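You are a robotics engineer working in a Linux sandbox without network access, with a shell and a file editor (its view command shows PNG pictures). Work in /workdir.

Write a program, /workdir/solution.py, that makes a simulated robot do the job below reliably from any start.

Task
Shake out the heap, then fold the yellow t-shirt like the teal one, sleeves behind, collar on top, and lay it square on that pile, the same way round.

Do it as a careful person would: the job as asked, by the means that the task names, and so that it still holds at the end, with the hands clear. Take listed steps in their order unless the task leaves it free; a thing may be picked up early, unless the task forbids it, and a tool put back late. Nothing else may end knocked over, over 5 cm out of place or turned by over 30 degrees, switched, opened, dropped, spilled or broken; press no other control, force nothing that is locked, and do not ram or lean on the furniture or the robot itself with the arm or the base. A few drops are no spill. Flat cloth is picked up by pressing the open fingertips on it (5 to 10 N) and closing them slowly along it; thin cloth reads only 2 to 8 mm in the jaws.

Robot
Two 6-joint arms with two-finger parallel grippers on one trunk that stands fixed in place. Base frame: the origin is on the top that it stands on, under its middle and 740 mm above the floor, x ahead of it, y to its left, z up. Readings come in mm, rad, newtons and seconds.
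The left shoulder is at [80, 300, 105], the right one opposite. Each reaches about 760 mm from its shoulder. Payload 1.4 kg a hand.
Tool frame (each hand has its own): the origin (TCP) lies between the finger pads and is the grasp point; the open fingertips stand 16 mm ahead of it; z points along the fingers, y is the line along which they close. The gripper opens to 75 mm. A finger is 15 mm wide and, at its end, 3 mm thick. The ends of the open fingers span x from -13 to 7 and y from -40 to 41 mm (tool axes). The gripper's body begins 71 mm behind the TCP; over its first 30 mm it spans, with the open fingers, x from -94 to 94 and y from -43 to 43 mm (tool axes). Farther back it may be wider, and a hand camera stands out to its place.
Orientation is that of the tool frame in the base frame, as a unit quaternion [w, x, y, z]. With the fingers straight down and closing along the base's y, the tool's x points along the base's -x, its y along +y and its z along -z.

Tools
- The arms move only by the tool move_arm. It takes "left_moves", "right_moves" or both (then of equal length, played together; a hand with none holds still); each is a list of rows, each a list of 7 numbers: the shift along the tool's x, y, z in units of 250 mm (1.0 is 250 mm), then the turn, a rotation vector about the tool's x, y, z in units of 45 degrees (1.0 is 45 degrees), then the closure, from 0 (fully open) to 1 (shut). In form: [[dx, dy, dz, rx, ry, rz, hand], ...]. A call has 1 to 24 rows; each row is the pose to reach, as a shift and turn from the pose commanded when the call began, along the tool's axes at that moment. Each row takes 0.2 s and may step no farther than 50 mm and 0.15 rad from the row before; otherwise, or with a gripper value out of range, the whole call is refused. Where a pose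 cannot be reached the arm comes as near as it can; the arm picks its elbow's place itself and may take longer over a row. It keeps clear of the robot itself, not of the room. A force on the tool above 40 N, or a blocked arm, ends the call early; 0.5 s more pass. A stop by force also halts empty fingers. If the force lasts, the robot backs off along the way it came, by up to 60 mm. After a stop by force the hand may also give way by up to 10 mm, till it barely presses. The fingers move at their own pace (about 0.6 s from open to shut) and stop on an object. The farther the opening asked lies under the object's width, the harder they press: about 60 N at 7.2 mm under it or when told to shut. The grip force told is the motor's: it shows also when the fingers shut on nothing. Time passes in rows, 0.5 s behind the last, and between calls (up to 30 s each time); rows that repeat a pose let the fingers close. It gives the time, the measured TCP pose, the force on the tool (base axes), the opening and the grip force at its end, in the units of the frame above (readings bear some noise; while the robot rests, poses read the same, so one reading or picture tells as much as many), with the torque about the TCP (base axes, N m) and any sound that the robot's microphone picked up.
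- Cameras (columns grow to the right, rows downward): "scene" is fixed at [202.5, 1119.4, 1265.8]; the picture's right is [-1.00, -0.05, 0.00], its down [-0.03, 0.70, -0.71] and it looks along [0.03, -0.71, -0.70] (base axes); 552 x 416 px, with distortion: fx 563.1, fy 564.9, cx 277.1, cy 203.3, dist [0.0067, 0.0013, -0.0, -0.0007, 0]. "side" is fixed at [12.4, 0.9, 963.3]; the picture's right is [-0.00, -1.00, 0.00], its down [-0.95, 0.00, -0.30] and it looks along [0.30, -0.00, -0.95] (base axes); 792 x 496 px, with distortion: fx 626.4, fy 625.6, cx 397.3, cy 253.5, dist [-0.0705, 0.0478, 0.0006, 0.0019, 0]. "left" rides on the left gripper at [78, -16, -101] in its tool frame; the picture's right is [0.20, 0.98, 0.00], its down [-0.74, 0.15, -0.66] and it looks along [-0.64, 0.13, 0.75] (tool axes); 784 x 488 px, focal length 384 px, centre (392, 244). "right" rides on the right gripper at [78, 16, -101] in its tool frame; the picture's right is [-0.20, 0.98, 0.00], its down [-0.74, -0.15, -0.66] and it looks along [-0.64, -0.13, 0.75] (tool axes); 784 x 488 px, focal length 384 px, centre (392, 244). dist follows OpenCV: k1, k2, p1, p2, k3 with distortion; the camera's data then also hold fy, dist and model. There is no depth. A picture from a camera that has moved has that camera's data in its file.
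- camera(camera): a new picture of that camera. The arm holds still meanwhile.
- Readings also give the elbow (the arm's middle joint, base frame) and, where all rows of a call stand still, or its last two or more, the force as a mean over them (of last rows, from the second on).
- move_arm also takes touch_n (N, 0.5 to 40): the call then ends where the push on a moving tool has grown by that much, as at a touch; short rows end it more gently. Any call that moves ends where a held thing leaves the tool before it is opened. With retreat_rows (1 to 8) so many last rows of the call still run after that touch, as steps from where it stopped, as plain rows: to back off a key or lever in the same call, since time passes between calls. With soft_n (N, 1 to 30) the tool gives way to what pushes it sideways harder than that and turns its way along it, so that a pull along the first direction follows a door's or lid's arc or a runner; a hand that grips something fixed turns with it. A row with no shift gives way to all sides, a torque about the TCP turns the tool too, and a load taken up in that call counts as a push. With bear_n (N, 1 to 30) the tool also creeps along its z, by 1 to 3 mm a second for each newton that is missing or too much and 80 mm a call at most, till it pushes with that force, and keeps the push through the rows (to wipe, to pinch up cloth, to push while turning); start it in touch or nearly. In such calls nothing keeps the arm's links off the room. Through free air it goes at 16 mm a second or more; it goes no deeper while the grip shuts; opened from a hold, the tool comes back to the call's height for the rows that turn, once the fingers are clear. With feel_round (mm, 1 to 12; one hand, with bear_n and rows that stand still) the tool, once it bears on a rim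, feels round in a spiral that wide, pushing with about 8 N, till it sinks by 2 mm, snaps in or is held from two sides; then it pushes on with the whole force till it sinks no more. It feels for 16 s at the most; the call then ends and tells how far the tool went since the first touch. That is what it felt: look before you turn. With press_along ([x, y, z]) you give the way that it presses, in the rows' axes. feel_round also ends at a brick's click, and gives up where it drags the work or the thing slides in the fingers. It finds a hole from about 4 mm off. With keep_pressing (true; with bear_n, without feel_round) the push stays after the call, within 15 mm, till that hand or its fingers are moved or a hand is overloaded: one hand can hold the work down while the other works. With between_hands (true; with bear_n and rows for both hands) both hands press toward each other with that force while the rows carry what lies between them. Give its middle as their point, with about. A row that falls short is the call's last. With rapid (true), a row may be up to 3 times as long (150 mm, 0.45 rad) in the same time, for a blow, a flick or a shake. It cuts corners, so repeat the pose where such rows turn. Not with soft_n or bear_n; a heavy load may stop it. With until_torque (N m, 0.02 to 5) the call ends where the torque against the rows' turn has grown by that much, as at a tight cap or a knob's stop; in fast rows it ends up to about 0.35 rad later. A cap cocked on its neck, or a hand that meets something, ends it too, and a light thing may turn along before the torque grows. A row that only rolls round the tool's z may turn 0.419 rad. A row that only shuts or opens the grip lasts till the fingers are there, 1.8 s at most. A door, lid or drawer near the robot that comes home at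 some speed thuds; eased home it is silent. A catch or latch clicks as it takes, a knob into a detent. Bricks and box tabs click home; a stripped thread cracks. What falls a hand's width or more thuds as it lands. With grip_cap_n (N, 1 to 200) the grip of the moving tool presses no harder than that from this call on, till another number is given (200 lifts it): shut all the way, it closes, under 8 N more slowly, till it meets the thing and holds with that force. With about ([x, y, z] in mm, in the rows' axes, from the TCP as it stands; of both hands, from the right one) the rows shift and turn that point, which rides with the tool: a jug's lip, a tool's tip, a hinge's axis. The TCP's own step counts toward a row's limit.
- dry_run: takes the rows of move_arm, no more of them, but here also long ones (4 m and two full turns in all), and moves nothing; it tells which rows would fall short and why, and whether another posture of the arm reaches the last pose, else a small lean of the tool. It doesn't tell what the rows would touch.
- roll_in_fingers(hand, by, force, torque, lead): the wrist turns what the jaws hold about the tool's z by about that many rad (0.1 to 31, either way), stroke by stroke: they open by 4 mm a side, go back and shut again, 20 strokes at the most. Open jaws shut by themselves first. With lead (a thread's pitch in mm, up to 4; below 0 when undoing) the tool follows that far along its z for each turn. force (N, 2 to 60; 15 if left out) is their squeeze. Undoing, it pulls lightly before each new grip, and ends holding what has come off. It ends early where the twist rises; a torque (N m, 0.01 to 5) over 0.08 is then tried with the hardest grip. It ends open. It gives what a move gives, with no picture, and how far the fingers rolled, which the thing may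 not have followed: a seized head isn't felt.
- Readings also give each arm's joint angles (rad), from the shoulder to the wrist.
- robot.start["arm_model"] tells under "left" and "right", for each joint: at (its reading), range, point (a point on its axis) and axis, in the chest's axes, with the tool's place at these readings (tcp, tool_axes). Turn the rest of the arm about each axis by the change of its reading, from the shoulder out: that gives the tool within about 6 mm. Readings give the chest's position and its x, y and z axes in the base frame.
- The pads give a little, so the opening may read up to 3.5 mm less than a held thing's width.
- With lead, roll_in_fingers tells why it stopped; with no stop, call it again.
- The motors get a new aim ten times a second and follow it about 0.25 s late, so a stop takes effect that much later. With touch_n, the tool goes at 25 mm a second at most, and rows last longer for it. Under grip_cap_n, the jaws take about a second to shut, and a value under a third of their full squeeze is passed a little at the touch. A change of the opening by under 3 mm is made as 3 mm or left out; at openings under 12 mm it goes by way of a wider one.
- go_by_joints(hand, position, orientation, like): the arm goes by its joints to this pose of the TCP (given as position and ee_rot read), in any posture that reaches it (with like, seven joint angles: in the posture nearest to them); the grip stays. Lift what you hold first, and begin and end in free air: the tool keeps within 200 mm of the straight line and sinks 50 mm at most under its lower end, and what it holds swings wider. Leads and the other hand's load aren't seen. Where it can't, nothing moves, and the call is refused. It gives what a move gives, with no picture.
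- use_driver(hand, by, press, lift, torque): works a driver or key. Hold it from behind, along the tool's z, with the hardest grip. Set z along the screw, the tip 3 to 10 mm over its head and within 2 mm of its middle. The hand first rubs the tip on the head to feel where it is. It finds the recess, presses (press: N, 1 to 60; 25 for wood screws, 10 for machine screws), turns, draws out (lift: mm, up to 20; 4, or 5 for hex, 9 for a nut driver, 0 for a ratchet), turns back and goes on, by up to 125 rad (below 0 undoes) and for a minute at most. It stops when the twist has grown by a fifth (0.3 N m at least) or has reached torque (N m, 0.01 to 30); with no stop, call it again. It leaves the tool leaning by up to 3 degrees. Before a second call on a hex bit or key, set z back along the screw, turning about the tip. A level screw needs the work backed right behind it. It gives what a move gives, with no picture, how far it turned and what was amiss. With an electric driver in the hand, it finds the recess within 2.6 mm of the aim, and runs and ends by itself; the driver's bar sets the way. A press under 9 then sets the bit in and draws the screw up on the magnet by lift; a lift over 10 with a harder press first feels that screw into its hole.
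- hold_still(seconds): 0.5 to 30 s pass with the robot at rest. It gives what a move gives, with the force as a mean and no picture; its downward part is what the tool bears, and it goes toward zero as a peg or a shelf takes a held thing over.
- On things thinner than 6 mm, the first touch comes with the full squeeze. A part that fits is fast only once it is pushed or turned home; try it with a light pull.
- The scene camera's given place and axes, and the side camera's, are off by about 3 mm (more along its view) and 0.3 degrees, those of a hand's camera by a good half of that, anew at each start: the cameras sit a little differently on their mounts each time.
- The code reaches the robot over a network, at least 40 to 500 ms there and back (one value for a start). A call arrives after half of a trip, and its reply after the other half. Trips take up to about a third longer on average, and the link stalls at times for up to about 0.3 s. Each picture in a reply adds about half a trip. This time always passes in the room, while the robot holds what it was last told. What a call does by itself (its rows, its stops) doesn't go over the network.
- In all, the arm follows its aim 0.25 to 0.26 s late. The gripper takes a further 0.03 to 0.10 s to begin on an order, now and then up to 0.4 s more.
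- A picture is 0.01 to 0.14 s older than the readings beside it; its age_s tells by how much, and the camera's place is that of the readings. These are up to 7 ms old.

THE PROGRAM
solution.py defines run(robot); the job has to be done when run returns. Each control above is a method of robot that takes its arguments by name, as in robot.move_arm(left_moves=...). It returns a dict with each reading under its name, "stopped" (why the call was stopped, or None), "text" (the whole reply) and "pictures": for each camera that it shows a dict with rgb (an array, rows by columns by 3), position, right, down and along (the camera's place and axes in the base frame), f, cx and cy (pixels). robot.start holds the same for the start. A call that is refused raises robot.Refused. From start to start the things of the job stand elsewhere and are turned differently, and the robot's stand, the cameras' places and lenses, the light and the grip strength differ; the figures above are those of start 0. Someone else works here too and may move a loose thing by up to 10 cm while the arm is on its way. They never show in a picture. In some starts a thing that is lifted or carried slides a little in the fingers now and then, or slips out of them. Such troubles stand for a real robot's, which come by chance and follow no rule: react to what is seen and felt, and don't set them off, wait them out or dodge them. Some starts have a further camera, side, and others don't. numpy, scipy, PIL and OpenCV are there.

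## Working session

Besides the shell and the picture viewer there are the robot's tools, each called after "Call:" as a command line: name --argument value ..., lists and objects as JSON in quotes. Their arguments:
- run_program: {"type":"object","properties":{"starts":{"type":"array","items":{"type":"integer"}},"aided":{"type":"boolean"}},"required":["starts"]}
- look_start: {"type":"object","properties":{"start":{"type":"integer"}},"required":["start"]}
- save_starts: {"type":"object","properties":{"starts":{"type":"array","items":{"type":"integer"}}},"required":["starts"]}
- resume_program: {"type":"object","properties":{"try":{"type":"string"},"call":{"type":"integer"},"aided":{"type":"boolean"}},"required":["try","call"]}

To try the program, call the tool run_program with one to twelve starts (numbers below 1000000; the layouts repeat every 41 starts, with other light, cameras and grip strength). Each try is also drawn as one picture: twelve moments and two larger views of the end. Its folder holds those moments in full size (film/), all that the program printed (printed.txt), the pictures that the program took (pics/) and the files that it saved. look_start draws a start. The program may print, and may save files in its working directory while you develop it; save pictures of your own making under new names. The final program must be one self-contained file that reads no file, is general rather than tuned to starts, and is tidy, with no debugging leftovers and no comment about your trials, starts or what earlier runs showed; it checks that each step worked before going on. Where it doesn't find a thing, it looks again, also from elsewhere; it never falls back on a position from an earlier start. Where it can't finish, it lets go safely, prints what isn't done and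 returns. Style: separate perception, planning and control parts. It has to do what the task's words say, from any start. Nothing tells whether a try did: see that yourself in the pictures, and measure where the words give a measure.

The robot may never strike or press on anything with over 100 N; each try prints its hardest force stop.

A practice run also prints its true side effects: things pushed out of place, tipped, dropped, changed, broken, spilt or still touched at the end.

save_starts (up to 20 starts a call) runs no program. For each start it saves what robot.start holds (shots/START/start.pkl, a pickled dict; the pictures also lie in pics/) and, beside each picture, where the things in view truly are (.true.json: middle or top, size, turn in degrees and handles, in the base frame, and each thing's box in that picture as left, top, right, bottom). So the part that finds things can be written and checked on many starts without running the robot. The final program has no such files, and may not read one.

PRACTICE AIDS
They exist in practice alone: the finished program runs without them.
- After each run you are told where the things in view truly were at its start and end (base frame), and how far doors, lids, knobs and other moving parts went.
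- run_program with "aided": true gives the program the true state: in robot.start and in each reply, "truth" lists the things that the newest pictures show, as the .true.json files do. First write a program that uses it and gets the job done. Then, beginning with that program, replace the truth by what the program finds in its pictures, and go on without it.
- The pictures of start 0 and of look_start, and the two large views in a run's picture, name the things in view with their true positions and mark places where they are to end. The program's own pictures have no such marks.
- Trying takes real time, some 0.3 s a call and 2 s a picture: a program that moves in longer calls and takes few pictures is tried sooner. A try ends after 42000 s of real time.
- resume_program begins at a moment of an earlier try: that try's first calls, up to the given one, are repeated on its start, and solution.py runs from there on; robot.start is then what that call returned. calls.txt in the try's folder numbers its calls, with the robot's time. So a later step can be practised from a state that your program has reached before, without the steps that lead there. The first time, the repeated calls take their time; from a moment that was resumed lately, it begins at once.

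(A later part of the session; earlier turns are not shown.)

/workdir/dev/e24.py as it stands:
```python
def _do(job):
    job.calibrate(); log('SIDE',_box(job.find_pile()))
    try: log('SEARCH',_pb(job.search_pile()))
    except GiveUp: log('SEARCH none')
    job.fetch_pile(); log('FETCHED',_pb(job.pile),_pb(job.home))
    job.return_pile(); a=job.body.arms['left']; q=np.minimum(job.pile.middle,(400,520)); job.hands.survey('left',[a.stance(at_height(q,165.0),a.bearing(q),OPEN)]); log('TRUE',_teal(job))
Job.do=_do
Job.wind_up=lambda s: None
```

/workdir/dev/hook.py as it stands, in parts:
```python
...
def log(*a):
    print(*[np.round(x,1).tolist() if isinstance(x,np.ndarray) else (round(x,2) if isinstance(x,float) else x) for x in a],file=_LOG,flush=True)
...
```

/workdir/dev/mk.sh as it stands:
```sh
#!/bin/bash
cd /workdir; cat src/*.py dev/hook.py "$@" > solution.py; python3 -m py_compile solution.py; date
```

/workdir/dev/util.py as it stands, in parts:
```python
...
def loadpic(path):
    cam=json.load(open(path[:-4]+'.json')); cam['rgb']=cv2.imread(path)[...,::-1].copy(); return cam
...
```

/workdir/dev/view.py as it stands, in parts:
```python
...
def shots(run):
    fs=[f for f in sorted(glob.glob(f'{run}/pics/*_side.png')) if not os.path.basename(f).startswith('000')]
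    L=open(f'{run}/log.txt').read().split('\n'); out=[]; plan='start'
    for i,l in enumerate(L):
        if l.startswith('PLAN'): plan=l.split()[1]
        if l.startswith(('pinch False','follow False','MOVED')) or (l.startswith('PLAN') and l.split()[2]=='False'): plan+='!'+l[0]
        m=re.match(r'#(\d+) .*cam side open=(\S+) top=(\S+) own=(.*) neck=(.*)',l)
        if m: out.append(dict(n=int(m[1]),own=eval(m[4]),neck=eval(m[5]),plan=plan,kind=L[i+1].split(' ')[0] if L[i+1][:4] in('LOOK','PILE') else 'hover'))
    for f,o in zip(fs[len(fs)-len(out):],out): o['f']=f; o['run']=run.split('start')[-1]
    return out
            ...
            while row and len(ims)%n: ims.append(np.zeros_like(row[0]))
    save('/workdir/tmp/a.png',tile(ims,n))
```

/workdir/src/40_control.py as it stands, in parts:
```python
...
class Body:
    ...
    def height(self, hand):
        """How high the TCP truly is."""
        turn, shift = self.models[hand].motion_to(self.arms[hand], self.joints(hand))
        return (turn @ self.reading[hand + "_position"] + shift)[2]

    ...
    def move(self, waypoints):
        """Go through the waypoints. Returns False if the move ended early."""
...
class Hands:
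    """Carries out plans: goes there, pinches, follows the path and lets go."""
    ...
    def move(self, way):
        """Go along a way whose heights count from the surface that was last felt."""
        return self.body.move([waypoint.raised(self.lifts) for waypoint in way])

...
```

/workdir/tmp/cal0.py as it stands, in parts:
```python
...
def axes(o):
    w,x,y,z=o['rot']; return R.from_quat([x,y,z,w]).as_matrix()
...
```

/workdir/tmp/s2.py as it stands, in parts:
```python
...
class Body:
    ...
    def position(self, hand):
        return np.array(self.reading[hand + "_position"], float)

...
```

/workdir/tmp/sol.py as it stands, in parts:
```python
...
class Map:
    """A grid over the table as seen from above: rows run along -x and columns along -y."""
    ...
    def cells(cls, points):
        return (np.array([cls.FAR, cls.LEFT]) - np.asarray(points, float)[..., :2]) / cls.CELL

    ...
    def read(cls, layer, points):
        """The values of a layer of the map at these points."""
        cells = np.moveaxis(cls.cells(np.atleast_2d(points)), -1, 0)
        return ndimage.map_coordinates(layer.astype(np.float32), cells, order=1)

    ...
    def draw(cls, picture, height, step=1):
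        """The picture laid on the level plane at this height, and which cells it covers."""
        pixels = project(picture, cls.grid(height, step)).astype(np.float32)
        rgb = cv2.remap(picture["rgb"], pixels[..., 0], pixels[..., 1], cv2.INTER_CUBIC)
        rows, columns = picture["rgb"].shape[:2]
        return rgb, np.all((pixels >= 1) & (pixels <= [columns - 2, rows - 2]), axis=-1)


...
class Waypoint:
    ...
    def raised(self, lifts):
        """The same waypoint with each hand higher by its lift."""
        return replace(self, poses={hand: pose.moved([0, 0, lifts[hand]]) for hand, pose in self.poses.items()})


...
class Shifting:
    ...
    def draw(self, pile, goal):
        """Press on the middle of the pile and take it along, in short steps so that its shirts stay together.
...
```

```bash
cd /workdir && grep -l MOVED runs/*/log.txt | tr '\n' ' '; echo; ls runs/059_start123; cat runs/059_start123/printed.txt; grep -il "someone\|slipped\|slid" runs/*/calls.txt runs/*/printed.txt runs/*/log.txt | head; grep -h "sound" runs/05*/log.txt | sed 's/.*\(sound.*\)/\1/' | sort | uniq -c | sort -rn | head; cat tmp/sum.sh; cat tmp/len.sh; cat dev/fake.py
```

```text
runs/024_start25/log.txt runs/055_start114/log.txt 
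runs/021_start8/log.txt
#!/bin/bash
for r in runs/$1*; do echo "== ${r#runs/} $(grep -E '^PLAN' $r/log.txt | awk '{printf "%s%s ", $2, ($3=="False"?"!":"")}')"; grep -E "pinch False|follow False|passed its|short by|Error|MOVED|RES|STRAYS|BACK|left the tool" $r/log.txt | sed -E 's/real [0-9]+ move_arm//; s/the force on the tool passed its limit at/F/; s/\(the readings.*//; s/out of reach, approached as far as the arm can//' | cut -c1-${2:-190} | head -${3:-5}; done
for r in runs/$1*; do echo -n "${r##*start}: "; grep -E "^box|^PLAN (half|fetch|lay)|^pinch|STRAYS|follow False" $r/log.txt | awk '/^box/{p=1} p' | sed -E 's/ \{.*//; s/box mid \[[^]]*\] up //; s/over/o/; s/, /,/g' | uniq | tr '\n' ';' | sed 's/PLAN //g; s/True//g; s/pinch //g; s/ ;/;/g; s/L //g; s/ W /x/g'; echo; done
"""a kinematic stand-in for the robot, to catch plain errors before a run"""
import sys,os,pickle,json,glob,copy,numpy as np
from scipy.spatial.transform import Rotation as Rot
class Fake:
    class Refused(Exception): pass
    def __init__(s,n,run=None,k=None):
        s.start=pickle.load(open(f'/workdir/shots/{n}/start.pkl','rb'))
        s.start['truth']=json.load(open(f'/workdir/shots/{n}/pics/000_side.true.json'))['things']
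        s.st=copy.deepcopy(s.start); s.pics=dict(s.start['pictures'])
        if run:
            sys.path.insert(0,'/workdir/dev'); from view import shots,loadpic
            T=[x for x in shots(glob.glob(f'/workdir/runs/{run}')[0]) if x['n']==int(k)][0]; s.pics['side']=loadpic(T['f'])
            for t in s.start['truth']+s.st['truth']:
                if 'yellow' in t['name']: t.update(own_corners=T['own'],neck=T['neck'])
    def out(s):
        import solution as S
        for h in ('left','right'):
            q=s.st[h+'_ee_rot']; a=S.Arm(s.start['arm_model'][h],np.array(s.start['chest position']))
            s.st[h+'_joint angles']=np.insert(a.nearest(S.Pose(np.array(s.st[h+'_position']),Rot.from_quat([*q[1:],q[0]]).as_matrix()))[0],2,0).tolist()
        return dict(s.st,text='',stopped=None)
    def camera(s,camera): return dict(s.out(),pictures={camera:s.pics[camera]})
    def dry_run(s,**kw): return dict(text='all rows are reached',stopped=None)
    def hold_still(s,seconds): s.st['time']+=seconds; return s.out()
    def go_by_joints(s,hand,position,orientation,like=None):
        s.st[hand+'_position']=list(position); s.st[hand+'_ee_rot']=list(orientation); s.st['time']+=2; return s.out()
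    def move_arm(s,rapid=False,**kw):
        for h in ('left','right'):
            if h+'_moves' not in kw: continue
            m=np.array(kw[h+'_moves']); assert len(m)<=24
            q=s.st[h+'_ee_rot']; R=Rot.from_quat([*q[1:],q[0]]); k=3 if rapid else 1
            mm=np.r_[np.zeros((1,7)),m]
            assert np.linalg.norm(np.diff(mm[:,:3],axis=0),axis=1).max()*250<=50*k
            rr=Rot.from_rotvec(mm[:,3:6]*np.pi/4); assert (rr[:-1].inv()*rr[1:]).magnitude().max()<=0.15*k
            if np.linalg.norm(np.diff(mm[:,3:6],axis=0),axis=1).max()*np.pi/4>0.15*k: print('rotvec step',np.linalg.norm(np.diff(mm[:,3:6],axis=0),axis=1).max()*np.pi/4)
            s.st[h+'_position']=(np.array(s.st[h+'_position'])+R.apply(m[-1,:3]*250)).tolist()
            q=(R*rr[-1]).as_quat(); s.st[h+'_ee_rot']=[q[3],*q[:3]]; s.st[h+'_finger_gap']=round(max(75*(1-m[-1,6]),4),1); s.st[h+'_finger_force']=50.*(m[-1,6]>.95)
        s.st['time']=round(s.st['time']+0.7+0.2*len(m),1)
        return s.out()
if __name__=='__main__':
    n=int(sys.argv[1]); d=f'/workdir/tmp/fake_start{n}'; os.makedirs(d,exist_ok=True); os.chdir(d)
    if os.path.exists('log.txt'): os.remove('log.txt')
    sys.path.insert(0,'/workdir'); import solution
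    if os.environ.get('NOPRINT'): solution.Cloth.shows_print=lambda s: False
    if os.environ.get('STEPS'): solution.Job.SPREADING_STEPS=int(os.environ['STEPS'])
    solution.Calibration.true_arm=lambda c: c.model.corrected(np.radians([.5,-.5,1,5,-3,3]),np.array([2.,-3,1]))
    if os.environ.get('EXEC'): exec(os.environ['EXEC'],solution.__dict__)
    solution.run(Fake(n,*sys.argv[2:])); print(open('log.txt').read() if os.path.exists('log.txt') else '')ls: cannot access 'runs/059_start123': No such file or directory
cat: runs/059_start123/printed.txt: No such file or directory
```

```bash
cd /workdir && cat tmp/sh.sh; bash tmp/sh.sh "061_start18[1689]" | sed 's/BACK \(True\|False\).*/BACK \1/' | cut -c1-200; bash tmp/sh.sh "061_start17[2]" | sed 's/BACK \(True\|False\).*/BACK \1/' | cut -c1-200
```

```text
#!/bin/bash
for d in runs/$1; do echo "== ${d#runs/}: $(grep -m1 TRUE $d/log.txt | sed "s/[][',()]//g;s/\.0//g")"; grep -E "STROKE|TRUE|FETCHED|BACK|leant|reach|REFUSED|stopp|Error" $d/log.txt | tail -n +2 | sed "s/[][',]//g;s/\.0//g;s/STROKE //;s/goal.*//;s/TRUE//;s/ L 229 W 189 over 0//g" | uniq | cut -c1-150 | tr '\n' ' ' | sed 's/\(draw\|push\|FETCHED\|BACK\)/\n  \1/g'; echo; done
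== 061_start181: TRUE teal 213 540 -20 red 214 533 -23
 (teal 213 540 -20) (red 214 533 -23) 
  draw from (214 542 -20) to (l 402 160 0)    
  FETCHED (389 158 3) (214 542 -20) 
  push from (389 158 3) to (r 320 265 7)   (teal 363 262 3) (red 366 241 -5) 
  push from (362 265 4) to (l 258 258 4)   (teal 257 253 6) (red 260 230 -2) 
  push from (256 256 6) to (l 232 396 -2)   (teal 247 403 -1) (red 247 387 -9) 
  push from (247 405 -1) to (l 243 542 -12)   (teal 258 559 -10) (red 255 540 -18) 
  push from (258 560 -10) to (l 221 567 -10)   (teal 222 565 -7) (red 220 548 -15) 
  push from (222 566 -7) to None  
  BACK True
== 061_start186: TRUE teal 337 322 27 red 340 322 24
 (teal 337 322 27) (red 340 322 24) 
  draw from (341 323 28) to (l 402 160 0)    
  draw from (385 172 7) to (l 402 160 0)    
  draw from (385 172 7) to (l 402 160 0)    
  FETCHED (386 171 7) (341 323 28) 
  push from (386 171 7) to (r 379 285 0)   (teal 390 280 -4) (red 387 259 -7) 
  push from (394 282 -3) to (l 346 284 -3)   (teal 338 283 -4) (red 335 263 -7) 
  push from (343 285 -3) to (l 341 324 17)   (teal 337 330 10) (red 337 300 7) 
  push from (341 332 11) to None  
  BACK True
== 061_start188: TRUE teal 284 406 -25 red 286 397 -28
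 (teal 284 406 -25) (red 286 397 -28) 
  draw from (286 403 -24) to (l 402 160 0)    
  FETCHED (383 158 2) (286 403 -24) 
  push from (383 158 2) to (r 315 265 7)   (teal 357 266 3) (red 359 243 -3) 
  push from (357 264 4) to (l 271 258 4)   (teal 269 263 6) (red 271 238 -1) 
  push from (271 261 6) to (l 286 403 -19)   (teal 305 412 -18) (red 300 387 -24) 
  push from (307 409 -17) to (l 290 415 -17)   (teal 291 416 -16) (red 286 393 -22) 
  BACK True
== 061_start189: TRUE teal 260 313 7 red 260 306 4
 (teal 260 313 7) (red 260 306 4) 
  draw from (255 314 8) to (l 402 160 0)    
  draw from (377 160 12) to (l 402 160 0)    
  FETCHED (392 163 8) (255 314 8) 
  push from (392 163 8) to (r 321 262 7)   (teal 364 258 1) (red 366 252 -3) 
  push from (358 259 2) to (l 264 256 2)   (teal 293 246 5) (red 309 232 3) 
  push from (287 247 6) to (l 269 245 6)   (teal 252 245 5) (red 268 232 3) 
  push from (247 247 6) to (l 253 313 0)   (teal 254 314 3) (red 270 302 0) 
  BACK True
== 061_start172: TRUE teal 300 417 -22 red 301 409 -24
 (teal 300 417 -22) (red 301 409 -24) 
  draw from (304 418 -21) to (l 402 160 0)    
  FETCHED (391 158 4) (304 418 -21) 
  push from (391 158 4) to (r 321 264 7)   (teal 356 259 3) (red 358 246 -3) 
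  push from (360 261 3) to (l 291 256 3)   (teal 284 254 5) (red 285 239 0) 
  push from (287 255 6) to (l 299 398 -15)   (teal 312 391 -16) (red 310 376 -20) 
  push from (316 392 -15) to (l 299 397 -15)   (teal 291 397 -13) (red 290 384 -18) 
  push from (296 399 -13) to (l 304 417 -23)  #132 t=256.7 real 1 move_arm n=3 | l 209 320 69 gap 74.9/0 F 0 1 -1  left hand out of reach approached as far as the arm can: row 2 (row 2: the arm wo  (t
  BACK True
```

```bash
cd /workdir && grep -n -A48 -m1 "STROKE draw" runs/061_start188/log.txt | cut -c1-170
```

```text
82:STROKE draw from (286, 403, -24) to ('l', 402, 160, 0) goal (402, 160, 0)
83-#47 t=89.1 real 2 move_arm n=11 | l [287, 404, 144] gap 74.8/0 F [-1, 0, 0] 
84-#48 t=91.3 real 2 move_arm n=8 | l [290, 405, 55] gap 74.8/0 F [0, 1, 3] 
85-feel True {'l': -6.2}
86-#49 t=96.8 real 9 move_arm n=24 | l [312, 328, 53] gap 74.2/0 F [-3, 5, 12] 
87-#50 t=102.2 real 8 move_arm n=24 | l [357, 216, 52] gap 74.2/0 F [-4, 4, 8] 
88-#51 t=107.4 real 8 move_arm n=23 | l [396, 153, 66] gap 74.8/0 F [-2, 1, -1] 
89-#52 t=108.4 real 1 move_arm n=2 | l [394, 154, 148] gap 74.8/0 F [-4, 2, -2] 
90-#53 t=111.7 real 2 move_arm n=13 | l [207, -122, 207] gap 74.8/0 F [0, -4, 2] | r [196, -542, 234] gap 37.2/0 F [0, -1, 1] 
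91-#54 t=None cam side open=0.2 top=111.0 own=[[254, -225, 1], [326, -216, 1], [382, -319, 1], [278, -144, 1]] neck=[417, -243, 5]
92-#55 t=116.3 real 3 move_arm n=19 | l [271, 513, 236] gap 74.8/0 F [1, 0, 0] | r [196, -542, 234] gap 37.2/0 F [0, -2, 1] 
93-#56 t=117.5 real 1 move_arm n=3 | l [182, 547, 242] gap 74.8/0 F [0, 1, 3] | r [196, -542, 234] gap 37.2/0 F [0, 0, 2] 
94-#57 t=None cam side open=0.2 top=111.0 own=[[254, -225, 1], [326, -216, 1], [382, -319, 1], [278, -144, 1]] neck=[417, -243, 5]
95-PILE
96-TRUE []
97-fit FOLDED 1.0 [383.0, 158.1] -178
98-pile mid [383.0, 158.0] up -178 L 229 W 189 over 0
99-FETCHED (383, 158, 2) (286, 403, -24)
100-STROKE push from (383, 158, 2) to ('r', 315, 265, 7) goal (286, 403, -24)
101-#58 t=121.2 real 2 move_arm n=14 | r [476, -227, 166] gap 62.2/0 F [-2, 0, -1] 
102-#59 t=123.0 real 1 move_arm n=6 | r [433, 20, 139] gap 73.2/0 F [-5, -2, -2] 
103-#60 t=125.3 real 2 move_arm n=8 | r [434, 24, 19] gap 73.2/0 F [1, -1, 6] 
104-feel True {'r': -4.2}
105-#61 t=126.3 real 1 move_arm n=2 | r [430, 21, 22] gap 73.2/0 F [-1, -1, -1] 
106-#62 t=127.1 real 1 move_arm n=1 | r [433, 36, 37] gap 73.2/0 F [-1, -2, 0] 
107-#63 t=128.1 real 1 move_arm n=2 | r [430, 56, 29] gap 73.2/0 F [-3, -3, -1] 
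108-#64 t=129.3 real 1 move_arm n=2 | r [425, 75, 34] gap 73.0/0 F [-2, -3, 0] 
109-#65 t=130.3 real 1 move_arm n=2 | r [416, 96, 37] gap 73.0/0 F [-2, -4, 1] 
110-#66 t=131.3 real 2 move_arm n=2 | r [408, 117, 40] gap 73.0/0 F [-2, -6, 2] 
111-#67 t=132.3 real 2 move_arm n=2 | r [397, 140, 42] gap 73.0/0 F [-2, -6, 4] 
112-#68 t=133.3 real 2 move_arm n=2 | r [381, 167, 43] gap 73.0/0 F [-2, -6, 2] 
113-#69 t=134.3 real 1 move_arm n=2 | r [384, 163, 44] gap 73.0/0 F [3, 5, 6] 
114-#70 t=135.5 real 1 move_arm n=3 | r [373, 144, 133] gap 73.2/0 F [-3, -3, -1] 
115-#71 t=139.5 real 2 move_arm n=16 | l [181, 546, 240] gap 74.8/0 F [0, 1, 1] | r [388, -454, 204] gap 73.2/0 F [2, 0, 2] 
116-#72 t=144.9 real 3 move_arm n=24 | l [366, 43, 214] gap 74.8/0 F [-1, 2, -1] | r [197, -541, 234] gap 73.2/0 F [0, -2, 1] 
117-#73 t=146.5 real 1 move_arm n=5 | l [205, -116, 209] gap 74.8/0 F [-1, 3, -2] | r [197, -541, 234] gap 73.2/0 F [0, -1, 0] 
118-#74 t=None cam side open=0.2 top=111.0 own=[[254, -225, 1], [326, -216, 1], [382, -319, 1], [278, -144, 1]] neck=[417, -243, 5]
119-#75 t=151.2 real 3 move_arm n=19 | l [270, 512, 235] gap 74.8/0 F [0, 0, 0] | r [197, -541, 234] gap 73.2/0 F [0, -1, 0] 
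120-#76 t=152.4 real 1 move_arm n=3 | l [181, 547, 239] gap 74.8/0 F [2, 0, 2] | r [196, -541, 234] gap 73.2/0 F [0, 0, 0] 
121-#77 t=None cam side open=0.2 top=111.0 own=[[254, -225, 1], [326, -216, 1], [382, -319, 1], [278, -144, 1]] neck=[417, -243, 5]
122-PILE
123-TRUE [('teal', [357.0, 266.0], 3), ('red', [359.0, 243.0], -3)]
124-fit FOLDED 1.0 [357.3, 264.0] -176
125-pile mid [357.0, 264.0] up -176 L 229 W 189 over 0
126-STROKE push from (357, 264, 4) to ('l', 271, 258, 4) goal (286, 403, -24)
127-#78 t=155.7 real 2 move_arm n=12 | l [506, 273, 137] gap 74.8/0 F [-6, 0, -3] 
128-#79 t=157.9 real 1 move_arm n=8 | l [509, 270, 16] gap 74.8/0 F [2, -1, 7] 
129-feel True {'l': -4.9}
130-#80 t=159.0 real 1 move_arm n=2 | l [504, 272, 24] gap 74.8/0 F [-6, 1, -2] 
```

```bash
cd /workdir && ls runs/061_start188/pics | head -60 | tr '\n' ' '; python3 - <<'E'
import cv2,glob,numpy as np,json,sys
sys.path.insert(0,'dev')
from view import loadpic
import importlib.util
import os
os.system('cat src/*.py > tmp/sol.py')
sys.path.insert(0,'tmp'); import sol as S
import re
tiles=[]
for st in (168,172,173,175,178,180,181,186,187,188,189,197):
    d=f'runs/061_start{st}'
    L=open(d+'/log.txt').read().split('\n')
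    i=[k for k,l in enumerate(L) if l.startswith('FETCHED')][0]
    n=[int(l.split()[0][1:]) for l in L[:i] if ' cam side' in l]
    fs=sorted(glob.glob(d+'/pics/*_side.png'))
    f=fs[len(n)] if '000_' in fs[0] else fs[len(n)-1]
    rgb,_=S.Map.draw(loadpic(f),30.0)
    r0,c0=S.Map.cells([560,320]).astype(int)
    t=cv2.resize(rgb[r0:r0+210,c0:c0+210],None,fx=1.6,fy=1.6)[...,::-1].copy()
    cv2.putText(t,str(st),(5,15),0,0.5,(0,0,0),2); tiles.append(t)
cv2.imwrite('tmp/a.png',np.vstack([np.hstack(tiles[k:k+4]) for k in (0,4,8)]))
E
```

```text
000_left.json 000_left.png 000_right.json 000_right.png 000_scene.json 000_scene.png 000_side.json 000_side.png 004_side.json 004_side.png 008_left.json 008_left.png 011_left.json 011_left.png 013_left.json 013_left.png 017_left.json 017_left.png 021_side.json 021_side.png 025_right.json 025_right.png 028_right.json 028_right.png 030_right.json 030_right.png 034_right.json 034_right.png 040_side.json 040_side.png 044_side.json 044_side.png 046_left.json 046_left.png 049_left.json 049_left.png 051_left.json 051_left.png 055_side.json 055_side.png 059_side.json 059_side.png 071_side.json 071_side.png 075_side.json 075_side.png 095_side.json 095_side.png 099_side.json 099_side.png 113_side.json 113_side.png 116_side.json 116_side.png 133_side.json 133_side.png 137_side.json 137_side.png 148_side.json 148_side.png 
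```

View /workdir/tmp/a.png

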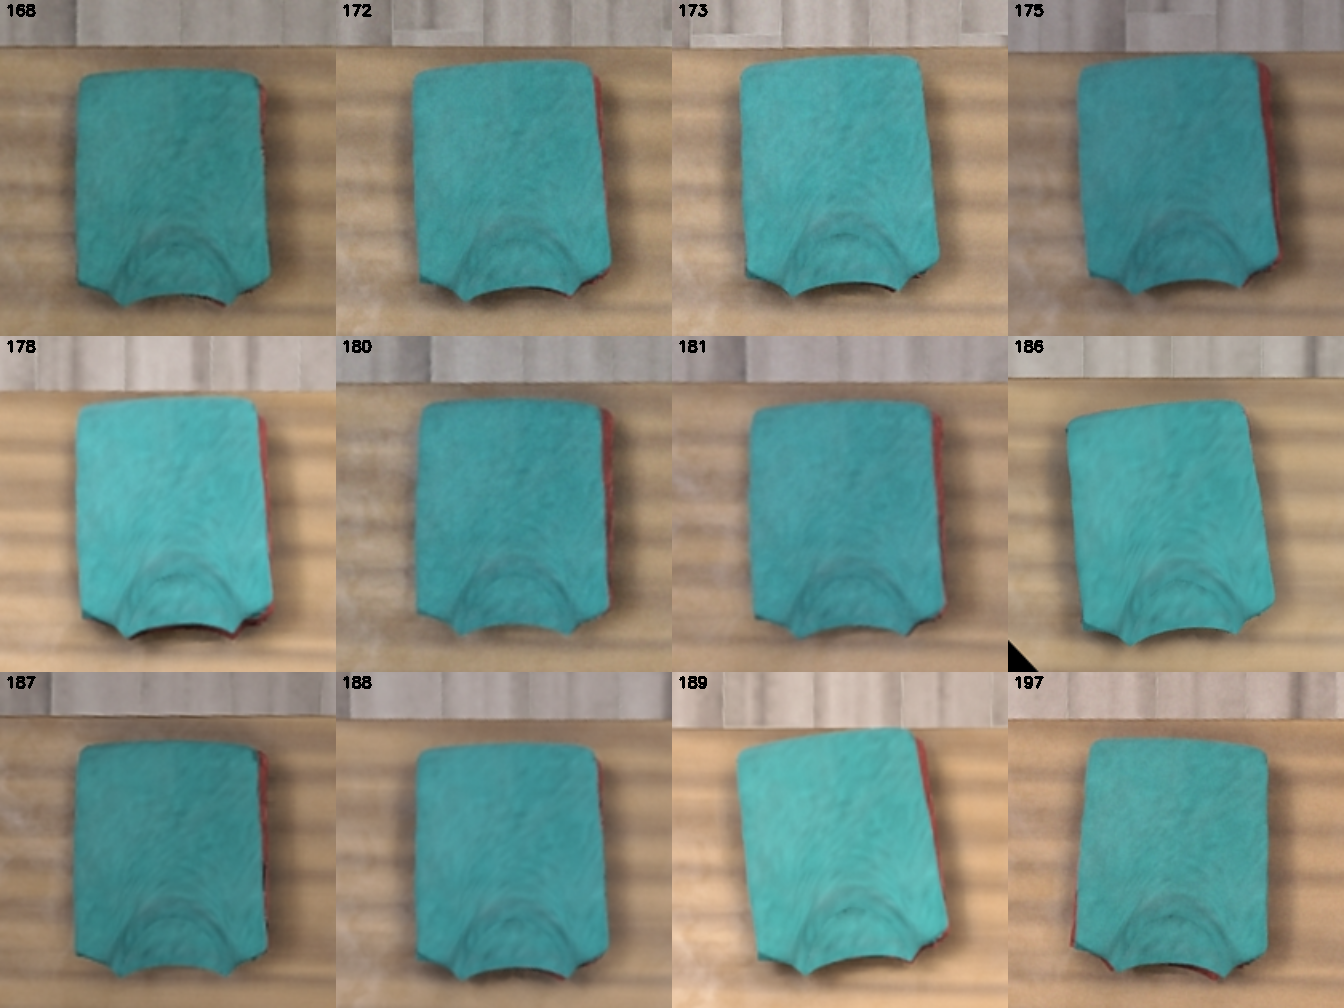

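```bash
cd /workdir && cat > dev/g1.py <<'E'
def _glide(self, way):
    (hand,), extra = way[0].poses, 0.0
    out=[]
    for waypoint in way:
        if not self.move([waypoint.raised({hand: extra})]):
            break
        miss = waypoint.poses[hand].position[2] + self.lifts[hand] - self.body.height(hand)
        P=waypoint.poses[hand]
        out.append((round(np.degrees(np.arccos(-P.axes[2,2]))),round(float(extra)),round(float(-miss)),round(float(self.body.reading[hand+'_position'][2]-self.body.aims[hand].position[2])),round(self.body.reading[hand+'_ft_force'][2])))
        extra = np.clip(extra + 0.5 * miss, -10.0, 10.0)
    log('GLIDE',hand[0],round(float(self.lifts[hand])),'lean/extra/above/sag/Fz',*['/'.join(map(str,o)) for o in out])
Hands._glide=_glide
E
dev/mk.sh dev/e24.py dev/g1.py && EXEC="Job.spread=lambda s:None; Job.fold=lambda s:True; Box.distances=lambda *a:np.array(-1.); Job.find_pile=lambda s,*a: Box(np.array([397.,160]),-AHEAD,229,189)" python3 dev/fake.py 19 | tail -5 | cut -c1-200
```

```text
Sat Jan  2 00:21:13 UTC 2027
BACK True mid [397.0, 160.0] up -180 L 229 W 189 over 0 mid [397.0, 160.0] up -180 L 229 W 189 over 0
#34 t=57.3 real 0 move_arm n=13 | l [399, 152, 169] gap 75.0/0 F [-1, 1, 0]  
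#35 t=57.3 cam left open=0.2 top=111.0 own=[[254, -125, 1], [326, -116, 1], [382, -219, 1], [278, -44, 1]] neck=[417, -143, 5]
TRUE [('red', [218.0, 528.0], 19), ('teal', [216.0, 532.0], 22)]
```

Call:
run_program --starts '[168,172,173,175,178,180,181,186,187,188,189,197]' --aided true

```text
start 168: the program ran to its end; ended at 210 s after 110 calls; force stops 0; side effects: none; picture: runs/062_start168/film.png
truly, at the start (base frame, mm): yellow t-shirt middle [327.0, -239.0, 32.0], its own corners (two of the hem, then the upper outer ends) [[406.0, -235.0, 1.0], [334.0, -244.0, 1.0], [278.0, -141.0, 1.0], [382.0, -316.0, 1.0]], the middle of its top edge [243.0, -217.0, 5.0], 21% lying open; folded teal t-shirt middle [299.0, 368.0, 31.0], turned 82.0 degrees; folded red t-shirt middle [301.0, 370.0, 10.0], turned 79.0 degrees
truly, at the end (base frame, mm): yellow t-shirt middle [327.0, -239.0, 32.0], its own corners (two of the hem, then the upper outer ends) [[406.0, -235.0, 1.0], [334.0, -244.0, 1.0], [278.0, -141.0, 1.0], [382.0, -316.0, 1.0]], the middle of its top edge [243.0, -217.0, 5.0], 21% lying open; folded teal t-shirt middle [309.0, 367.0, 31.0], turned 81.0 degrees; folded red t-shirt middle [307.0, 357.0, 10.0], turned 76.0 degrees
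The yellow t-shirt lies folded on the pile.

start 172: the program ran to its end; ended at 247 s after 125 calls; force stops 0; side effects: none; picture: runs/062_start172/film.png
truly, at the start (base frame, mm): yellow t-shirt middle [333.0, -221.0, 32.0], its own corners (two of the hem, then the upper outer ends) [[254.0, -225.0, 1.0], [326.0, -216.0, 1.0], [382.0, -319.0, 1.0], [278.0, -144.0, 1.0]], the middle of its top edge [417.0, -243.0, 5.0], 20% lying open; folded teal t-shirt middle [300.0, 417.0, 31.0], turned 68.0 degrees; folded red t-shirt middle [301.0, 409.0, 10.0], turned 66.0 degrees
truly, at the end (base frame, mm): yellow t-shirt middle [333.0, -221.0, 32.0], its own corners (two of the hem, then the upper outer ends) [[254.0, -225.0, 1.0], [326.0, -216.0, 1.0], [382.0, -319.0, 1.0], [278.0, -144.0, 1.0]], the middle of its top edge [417.0, -243.0, 5.0], 20% lying open; folded teal t-shirt middle [291.0, 399.0, 31.0], turned 79.0 degrees; folded red t-shirt middle [290.0, 384.0, 10.0], turned 73.0 degrees
The yellow t-shirt lies folded on the pile.

start 173: the program ran to its end; ended at 239 s after 118 calls; force stops 0; side effects: none; picture: runs/062_start173/film.png
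truly, at the start (base frame, mm): yellow t-shirt middle [333.0, -221.0, 32.0], its own corners (two of the hem, then the upper outer ends) [[254.0, -225.0, 1.0], [326.0, -216.0, 1.0], [382.0, -319.0, 1.0], [278.0, -144.0, 1.0]], the middle of its top edge [417.0, -243.0, 5.0], 20% lying open; folded teal t-shirt middle [284.0, 352.0, 31.0], turned 119.0 degrees; folded red t-shirt middle [288.0, 353.0, 10.0], turned 117.0 degrees
truly, at the end (base frame, mm): yellow t-shirt middle [333.0, -221.0, 32.0], its own corners (two of the hem, then the upper outer ends) [[254.0, -225.0, 1.0], [326.0, -216.0, 1.0], [382.0, -319.0, 1.0], [278.0, -144.0, 1.0]], the middle of its top edge [417.0, -243.0, 5.0], 20% lying open; folded teal t-shirt middle [281.0, 350.0, 31.0], turned 116.0 degrees; folded red t-shirt middle [288.0, 340.0, 10.0], turned 110.0 degrees
The yellow t-shirt lies folded on the pile.

start 175: the program ran to its end; ended at 237 s after 133 calls; force stops 0; side effects: none; picture: runs/062_start175/film.png
truly, at the start (base frame, mm): yellow t-shirt middle [327.0, -239.0, 32.0], its own corners (two of the hem, then the upper outer ends) [[406.0, -235.0, 1.0], [334.0, -244.0, 1.0], [278.0, -141.0, 1.0], [382.0, -316.0, 1.0]], the middle of its top edge [243.0, -217.0, 5.0], 21% lying open; folded teal t-shirt middle [283.0, 356.0, 31.0], turned 108.0 degrees; folded red t-shirt middle [285.0, 350.0, 10.0], turned 106.0 degrees
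truly, at the end (base frame, mm): yellow t-shirt middle [327.0, -239.0, 32.0], its own corners (two of the hem, then the upper outer ends) [[406.0, -235.0, 1.0], [334.0, -244.0, 1.0], [278.0, -141.0, 1.0], [382.0, -316.0, 1.0]], the middle of its top edge [243.0, -217.0, 5.0], 21% lying open; folded teal t-shirt middle [291.0, 348.0, 31.0], turned 97.0 degrees; folded red t-shirt middle [303.0, 336.0, 10.0], turned 95.0 degrees
The yellow t-shirt lies folded on the pile.

start 178: the program ran to its end; ended at 265 s after 147 calls; force stops 0; side effects: none; picture: runs/062_start178/film.png
truly, at the start (base frame, mm): yellow t-shirt middle [333.0, -121.0, 32.0], its own corners (two of the hem, then the upper outer ends) [[254.0, -125.0, 1.0], [326.0, -116.0, 1.0], [382.0, -219.0, 1.0], [278.0, -44.0, 1.0]], the middle of its top edge [417.0, -143.0, 5.0], 20% lying open; folded red t-shirt middle [191.0, 536.0, 10.0], turned 73.0 degrees; folded teal t-shirt middle [189.0, 538.0, 31.0], turned 76.0 degrees
truly, at the end (base frame, mm): yellow t-shirt middle [333.0, -120.0, 31.0], its own corners (two of the hem, then the upper outer ends) [[254.0, -125.0, 1.0], [326.0, -116.0, 1.0], [382.0, -219.0, 1.0], [278.0, -44.0, 1.0]], the middle of its top edge [417.0, -143.0, 5.0], 20% lying open; folded teal t-shirt middle [189.0, 546.0, 31.0], turned 92.0 degrees; folded red t-shirt middle [187.0, 532.0, 10.0], turned 83.0 degrees; iron cord middle [-226.0, 650.0, 176.0]; linen press cord middle [-246.0, 508.0, 134.0]
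The yellow t-shirt lies folded on the pile.

start 180: the program ran to its end; ended at 196 s after 108 calls; force stops 0; side effects: none; picture: runs/062_start180/film.png
truly, at the start (base frame, mm): yellow t-shirt middle [327.0, -239.0, 32.0], its own corners (two of the hem, then the upper outer ends) [[406.0, -235.0, 1.0], [334.0, -244.0, 1.0], [278.0, -141.0, 1.0], [382.0, -316.0, 1.0]], the middle of its top edge [243.0, -217.0, 5.0], 21% lying open; folded teal t-shirt middle [340.0, 322.0, 31.0], turned 70.0 degrees; folded red t-shirt middle [341.0, 315.0, 10.0], turned 67.0 degrees
truly, at the end (base frame, mm): yellow t-shirt middle [327.0, -239.0, 32.0], its own corners (two of the hem, then the upper outer ends) [[406.0, -235.0, 1.0], [334.0, -244.0, 1.0], [278.0, -141.0, 1.0], [382.0, -316.0, 1.0]], the middle of its top edge [243.0, -217.0, 5.0], 21% lying open; folded teal t-shirt middle [341.0, 336.0, 31.0], turned 75.0 degrees; folded red t-shirt middle [339.0, 318.0, 10.0], turned 68.0 degrees
The yellow t-shirt lies folded on the pile.

start 181: the program ran to its end; ended at 256 s after 147 calls; force stops 0; side effects: none; picture: runs/062_start181/film.png
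truly, at the start (base frame, mm): yellow t-shirt middle [333.0, -121.0, 32.0], its own corners (two of the hem, then the upper outer ends) [[254.0, -125.0, 1.0], [326.0, -116.0, 1.0], [382.0, -219.0, 1.0], [278.0, -44.0, 1.0]], the middle of its top edge [417.0, -143.0, 5.0], 20% lying open; folded red t-shirt middle [214.0, 533.0, 10.0], turned 67.0 degrees; folded teal t-shirt middle [213.0, 540.0, 31.0], turned 70.0 degrees
truly, at the end (base frame, mm): yellow t-shirt middle [333.0, -120.0, 31.0], its own corners (two of the hem, then the upper outer ends) [[254.0, -125.0, 1.0], [326.0, -116.0, 1.0], [382.0, -219.0, 1.0], [278.0, -44.0, 1.0]], the middle of its top edge [417.0, -143.0, 5.0], 20% lying open; folded teal t-shirt middle [223.0, 566.0, 31.0], turned 85.0 degrees; folded red t-shirt middle [221.0, 548.0, 10.0], turned 76.0 degrees
The yellow t-shirt lies folded on the pile.

start 186: the program ran to its end; ended at 243 s after 106 calls; force stops 0; side effects: child pile was pushed out of place; picture: runs/062_start186/film.png
truly, at the start (base frame, mm): yellow t-shirt middle [327.0, -239.0, 32.0], its own corners (two of the hem, then the upper outer ends) [[406.0, -235.0, 1.0], [334.0, -244.0, 1.0], [278.0, -141.0, 1.0], [382.0, -316.0, 1.0]], the middle of its top edge [243.0, -217.0, 5.0], 21% lying open; folded teal t-shirt middle [337.0, 322.0, 31.0], turned 117.0 degrees; folded red t-shirt middle [340.0, 322.0, 10.0], turned 114.0 degrees
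truly, at the end (base frame, mm): yellow t-shirt middle [327.0, -239.0, 32.0], its own corners (two of the hem, then the upper outer ends) [[406.0, -235.0, 1.0], [334.0, -244.0, 1.0], [278.0, -141.0, 1.0], [382.0, -316.0, 1.0]], the middle of its top edge [243.0, -217.0, 5.0], 21% lying open; folded teal t-shirt middle [336.0, 319.0, 31.0], turned 97.0 degrees; folded red t-shirt middle [333.0, 267.0, 10.0], turned 82.0 degrees
The yellow t-shirt lies folded on the pile.

start 187: the program ran to its end; ended at 300 s after 153 calls; force stops 0; side effects: none; picture: runs/062_start187/film.png
truly, at the start (base frame, mm): yellow t-shirt middle [327.0, -139.0, 32.0], its own corners (two of the hem, then the upper outer ends) [[406.0, -135.0, 1.0], [334.0, -144.0, 1.0], [278.0, -41.0, 1.0], [382.0, -216.0, 1.0]], the middle of its top edge [243.0, -117.0, 5.0], 21% lying open; folded red t-shirt middle [246.0, 563.0, 10.0], turned 68.0 degrees; folded teal t-shirt middle [244.0, 570.0, 31.0], turned 70.0 degrees
truly, at the end (base frame, mm): yellow t-shirt middle [327.0, -139.0, 32.0], its own corners (two of the hem, then the upper outer ends) [[406.0, -135.0, 1.0], [334.0, -144.0, 1.0], [278.0, -41.0, 1.0], [382.0, -216.0, 1.0]], the middle of its top edge [243.0, -117.0, 5.0], 21% lying open; folded teal t-shirt middle [264.0, 578.0, 31.0], turned 81.0 degrees; folded red t-shirt middle [262.0, 570.0, 10.0], turned 74.0 degrees
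The yellow t-shirt lies folded on the pile.

start 188: the program ran to its end; ended at 228 s after 125 calls; force stops 0; side effects: none; picture: runs/062_start188/film.png
truly, at the start (base frame, mm): yellow t-shirt middle [333.0, -221.0, 32.0], its own corners (two of the hem, then the upper outer ends) [[254.0, -225.0, 1.0], [326.0, -216.0, 1.0], [382.0, -319.0, 1.0], [278.0, -144.0, 1.0]], the middle of its top edge [417.0, -243.0, 5.0], 20% lying open; folded teal t-shirt middle [284.0, 406.0, 31.0], turned 65.0 degrees; folded red t-shirt middle [286.0, 397.0, 10.0], turned 62.0 degrees
truly, at the end (base frame, mm): yellow t-shirt middle [333.0, -221.0, 32.0], its own corners (two of the hem, then the upper outer ends) [[254.0, -225.0, 1.0], [326.0, -216.0, 1.0], [382.0, -319.0, 1.0], [278.0, -144.0, 1.0]], the middle of its top edge [417.0, -243.0, 5.0], 20% lying open; folded teal t-shirt middle [288.0, 411.0, 31.0], turned 73.0 degrees; folded red t-shirt middle [285.0, 394.0, 10.0], turned 67.0 degrees
The yellow t-shirt lies folded on the pile.

start 189: the program ran to its end; ended at 260 s after 134 calls; force stops 0; side effects: none; picture: runs/062_start189/film.png
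truly, at the start (base frame, mm): yellow t-shirt middle [333.0, -221.0, 32.0], its own corners (two of the hem, then the upper outer ends) [[254.0, -225.0, 1.0], [326.0, -216.0, 1.0], [382.0, -319.0, 1.0], [278.0, -144.0, 1.0]], the middle of its top edge [417.0, -243.0, 5.0], 20% lying open; folded teal t-shirt middle [260.0, 313.0, 31.0], turned 97.0 degrees; folded red t-shirt middle [260.0, 306.0, 10.0], turned 94.0 degrees
truly, at the end (base frame, mm): yellow t-shirt middle [333.0, -221.0, 32.0], its own corners (two of the hem, then the upper outer ends) [[254.0, -225.0, 1.0], [326.0, -216.0, 1.0], [382.0, -319.0, 1.0], [278.0, -144.0, 1.0]], the middle of its top edge [417.0, -243.0, 5.0], 20% lying open; folded teal t-shirt middle [255.0, 311.0, 31.0], turned 92.0 degrees; folded red t-shirt middle [270.0, 301.0, 10.0], turned 91.0 degrees
The yellow t-shirt lies folded on the pile.

start 197: the program ran to its end; ended at 312 s after 146 calls; force stops 0; side effects: none; picture: runs/062_start197/film.png
truly, at the start (base frame, mm): yellow t-shirt middle [327.0, -139.0, 32.0], its own corners (two of the hem, then the upper outer ends) [[406.0, -135.0, 1.0], [334.0, -144.0, 1.0], [278.0, -41.0, 1.0], [382.0, -216.0, 1.0]], the middle of its top edge [243.0, -117.0, 5.0], 21% lying open; folded red t-shirt middle [205.0, 560.0, 10.0], turned 91.0 degrees; folded teal t-shirt middle [205.0, 565.0, 31.0], turned 93.0 degrees
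truly, at the end (base frame, mm): yellow t-shirt middle [327.0, -139.0, 32.0], its own corners (two of the hem, then the upper outer ends) [[406.0, -135.0, 1.0], [334.0, -144.0, 1.0], [278.0, -41.0, 1.0], [382.0, -216.0, 1.0]], the middle of its top edge [243.0, -117.0, 5.0], 21% lying open; folded teal t-shirt middle [210.0, 572.0, 31.0], turned 103.0 degrees; folded red t-shirt middle [208.0, 555.0, 10.0], turned 98.0 degrees
The yellow t-shirt lies folded on the pile.
```

```bash
cd /workdir && for s in 168 172 175 181 186 187 188 189; do echo "== $s"; grep -E "GLIDE|TRUE \[\(" runs/062_start$s/log.txt | tail -n +2 | uniq | sed "s/[][',()]//g;s/\.0//g; s/lean.extra.above.sag.Fz//" | cut -c1-190 | head -8; done
```

```text
== 168
TRUE teal 299 368 -8 red 301 370 -11
GLIDE r -3  32/0/-3/-3/-1 32/2/7/5/-1 32/-2/2/4/-1 32/-3/5/7/1 32/-5/8/12/1 32/-9/10/19/1 32/-10/13/23/3 32/-10/14/24/2 32/-10/15/24/4
TRUE teal 360 261 3 red 360 250 -4
GLIDE l 2  0/0/3/3/-1 0/-1/-7/-5/1 8/2/7/5/-1 8/-2/-5/-3/0 8/1/-3/-4/0 8/2/4/2/0
TRUE teal 298 257 7 red 297 242 0
GLIDE l 5  32/0/-4/-4/0 32/2/0/-2/1 32/2/1/-1/1 32/1/3/1/1 32/0/5/4/3 32/-2/6/8/5 32/-5/5/10/8 32/-8/-5/2/0
TRUE teal 309 367 -9 red 307 357 -14
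== 172
TRUE teal 300 417 -22 red 301 409 -24
GLIDE r -3  32/0/-3/-3/-2 32/2/6/4/-1 32/-1/3/4/-1 32/-3/7/9/1 32/-6/9/15/3 32/-10/12/22/5 32/-10/14/24/3 32/-10/16/26/4 32/-10/17/27/6
TRUE teal 357 260 3 red 361 245 -3
GLIDE l -1  0/0/-1/-1/-1 0/0/-6/-6/1 8/3/3/-1/-1 8/2/-2/-4/0 8/3/-1/-4/0 8/4/0/-4/1 8/4/4/1/-1
TRUE teal 285 253 6 red 288 236 -1
GLIDE l 3  32/0/-3/-3/-1 32/1/-1/-3/0 32/2/0/-3/2 32/2/1/-1/0 32/2/3/2/3 32/0/5/5/5 32/-3/5/8/5 32/-5/5/10/7 32/-8/-8/0/-1
TRUE teal 310 394 -14 red 309 377 -21
GLIDE l -1  8/0/-1/-1/-1 8/1/-5/-5/0 8/3/-1/-4/0 8/3/-1/-5/1 8/4/5/1/-1
== 175
TRUE teal 283 356 18 red 285 350 16
GLIDE r -5  32/0/0/0/0 32/0/7/7/-1 32/-3/3/6/-2 32/-5/5/9/1 32/-7/7/14/3 32/-10/9/19/3 38/-10/8/17/6 38/-10/10/19/1 38/-10/4/13/3
TRUE teal 365 262 4 red 365 255 1
GLIDE l -3  0/0/0/0/-1 0/0/-7/-7/1 8/3/10/7/0 8/-2/10/12/8 8/-7/11/18/9 8/-10/9/19/6
TRUE teal 338 261 3 red 350 253 1
GLIDE l -3  8/0/-3/-3/0 8/2/-3/-4/1 8/3/-2/-5/0 8/4/0/-4/0 8/4/7/3/0
TRUE teal 292 259 3 red 303 251 2
GLIDE l 1  32/0/-4/-5/-1 32/2/0/-2/0 32/2/0/-2/0 32/2/3/1/2 32/1/5/5/4 32/-2/7/9/6 32/-5/7/13/9 32/-9/3/12/2
== 181
TRUE teal 213 540 -20 red 214 533 -23
GLIDE r -4  32/0/-5/-5/-1 32/2/9/6/0 32/-2/3/5/0 32/-3/6/9/1 32/-6/9/16/2 32/-10/11/21/2 32/-10/13/23/3 32/-10/15/25/5 32/-10/15/25/4
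TRUE teal 363 264 3 red 365 241 -5
GLIDE l -3  0/0/1/1/0 0/-1/-6/-6/0 8/2/7/5/-1 8/-1/-6/-5/0 8/2/-2/-4/0 8/3/-1/-4/0 8/4/0/-4/0 8/4/4/0/0
TRUE teal 257 250 4 red 260 227 -4
GLIDE l 0  32/0/-5/-5/-1 32/2/-1/-3/0 32/3/0/-3/0 32/3/3/0/2 32/1/5/4/3 32/-1/6/8/6 32/-4/7/12/9 32/-8/7/15/10 32/-10/-6/4/0
TRUE teal 250 404 -1 red 250 387 -10
GLIDE l 0  32/0/-3/-3/-2 32/1/1/0/0 32/1/1/0/2 32/0/2/2/2 32/0/3/4/4 32/-2/4/6/4 32/-4/5/9/5 32/-6/5/12/5 32/-9/-5/4/1
== 186
TRUE teal 337 322 27 red 340 322 24
GLIDE r -3  32/0/-4/-4/0 32/2/5/3/-1 32/-1/3/3/0 32/-2/5/6/2 32/-4/8/13/1 32/-8/12/20/4 32/-10/15/25/3 32/-10/16/27/5
TRUE teal 388 288 -2 red 387 248 -3
GLIDE l 0  4/0/7/7/0 0/-3/3/6/-1 0/-5/-8/-3/1 8/-1/2/3/-1 8/-2/-8/-6/0 8/2/5/3/-2
TRUE teal 336 292 -6 red 333 255 -7
GLIDE l 11  32/0/-4/-4/-1 32/2/1/-2/0 32/2/1/-1/1 32/1/5/4/0 32/-1/3/5/-1 32/-3/2/5/0
TRUE teal 336 319 7 red 333 267 -8
== 187
TRUE teal 244 570 -20 red 246 563 -22
GLIDE r -4  32/0/-4/-4/-1 32/2/7/6/-1 32/-2/2/4/0 32/-3/5/8/1 32/-6/9/14/2 32/-10/11/21/3 32/-10/13/23/3 32/-10/15/25/3 32/-10/11/21/5
TRUE teal 360 261 2 red 361 249 -5
GLIDE l -1  0/0/4/4/0 0/-2/-7/-5/1 8/1/6/5/-1 8/-2/-6/-5/0 8/2/-3/-5/0 8/3/0/-3/-1 8/3/1/-2/0 8/3/5/2/-1
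TRUE teal 260 259 6 red 260 244 -1
GLIDE l 2  32/0/-4/-4/0 32/2/0/-2/-1 32/2/0/-2/-1 32/2/2/0/2 32/1/4/3/2 32/-1/5/6/5 32/-4/7/11/10 32/-7/7/14/10 32/-10/-7/3/1
TRUE teal 251 405 -2 red 250 396 -8
GLIDE l 2  32/0/-3/-3/-2 32/1/1/-1/0 32/1/0/-1/2 32/1/3/2/2 32/-1/4/5/4 32/-3/5/8/6 32/-5/6/12/6 32/-9/7/15/6 32/-10/-5/5/2
== 188
TRUE teal 284 406 -25 red 286 397 -28
GLIDE r -4  32/0/-6/-6/0 32/3/8/5/-1 32/-1/2/3/-1 32/-2/6/8/1 32/-5/9/14/3 32/-9/12/21/6 32/-10/14/24/4 32/-10/15/25/4 32/-10/17/27/6
TRUE teal 354 261 3 red 356 247 -4
GLIDE l -4  0/0/-1/-1/-1 8/1/3/2/-1 8/-1/-4/-3/2 8/1/-5/-6/0 8/4/-1/-5/1 8/4/1/-3/1 8/4/6/2/-1
TRUE teal 265 261 6 red 267 245 0
GLIDE l 0  32/0/-5/-5/0 32/2/0/-3/-1 32/2/1/-2/1 32/2/3/1/3 32/1/4/4/2 32/-1/6/7/6 32/-4/6/10/7 32/-7/6/13/10 32/-10/-8/2/1
TRUE teal 305 405 -21 red 303 386 -27
GLIDE l -4  8/0/-2/-2/-1 8/1/-4/-5/0 8/3/0/-3/1 8/3/-1/-3/1 8/3/4/1/-1
== 189
TRUE teal 260 313 7 red 260 306 4
GLIDE r 3  32/0/3/3/-1 32/-2/2/4/0 32/-3/2/5/0 32/-4/3/7/1 32/-5/6/11/1 32/-8/8/16/2 38/-10/7/16/7 38/-10/9/18/2 38/-10/-5/5/1
TRUE teal 363 260 2 red 364 255 -1
GLIDE l -1  0/0/2/2/-1 0/-1/-7/-6/0 8/3/8/5/0 8/-1/6/7/5 8/-4/6/10/6 8/-7/7/14/8 8/-10/7/17/10 8/-10/7/17/7
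TRUE teal 294 248 6 red 311 235 5
GLIDE l 0  8/0/0/0/-1 8/0/-4/-4/0 8/2/0/-3/0 8/2/0/-3/-1 8/2/4/1/0
TRUE teal 252 245 5 red 268 233 4
GLIDE l 2  32/0/-4/-4/-1 32/2/0/-2/0 32/2/0/-2/1 32/2/2/0/1 32/1/3/2/2 32/-1/5/5/4 32/-3/-2/1/0
```

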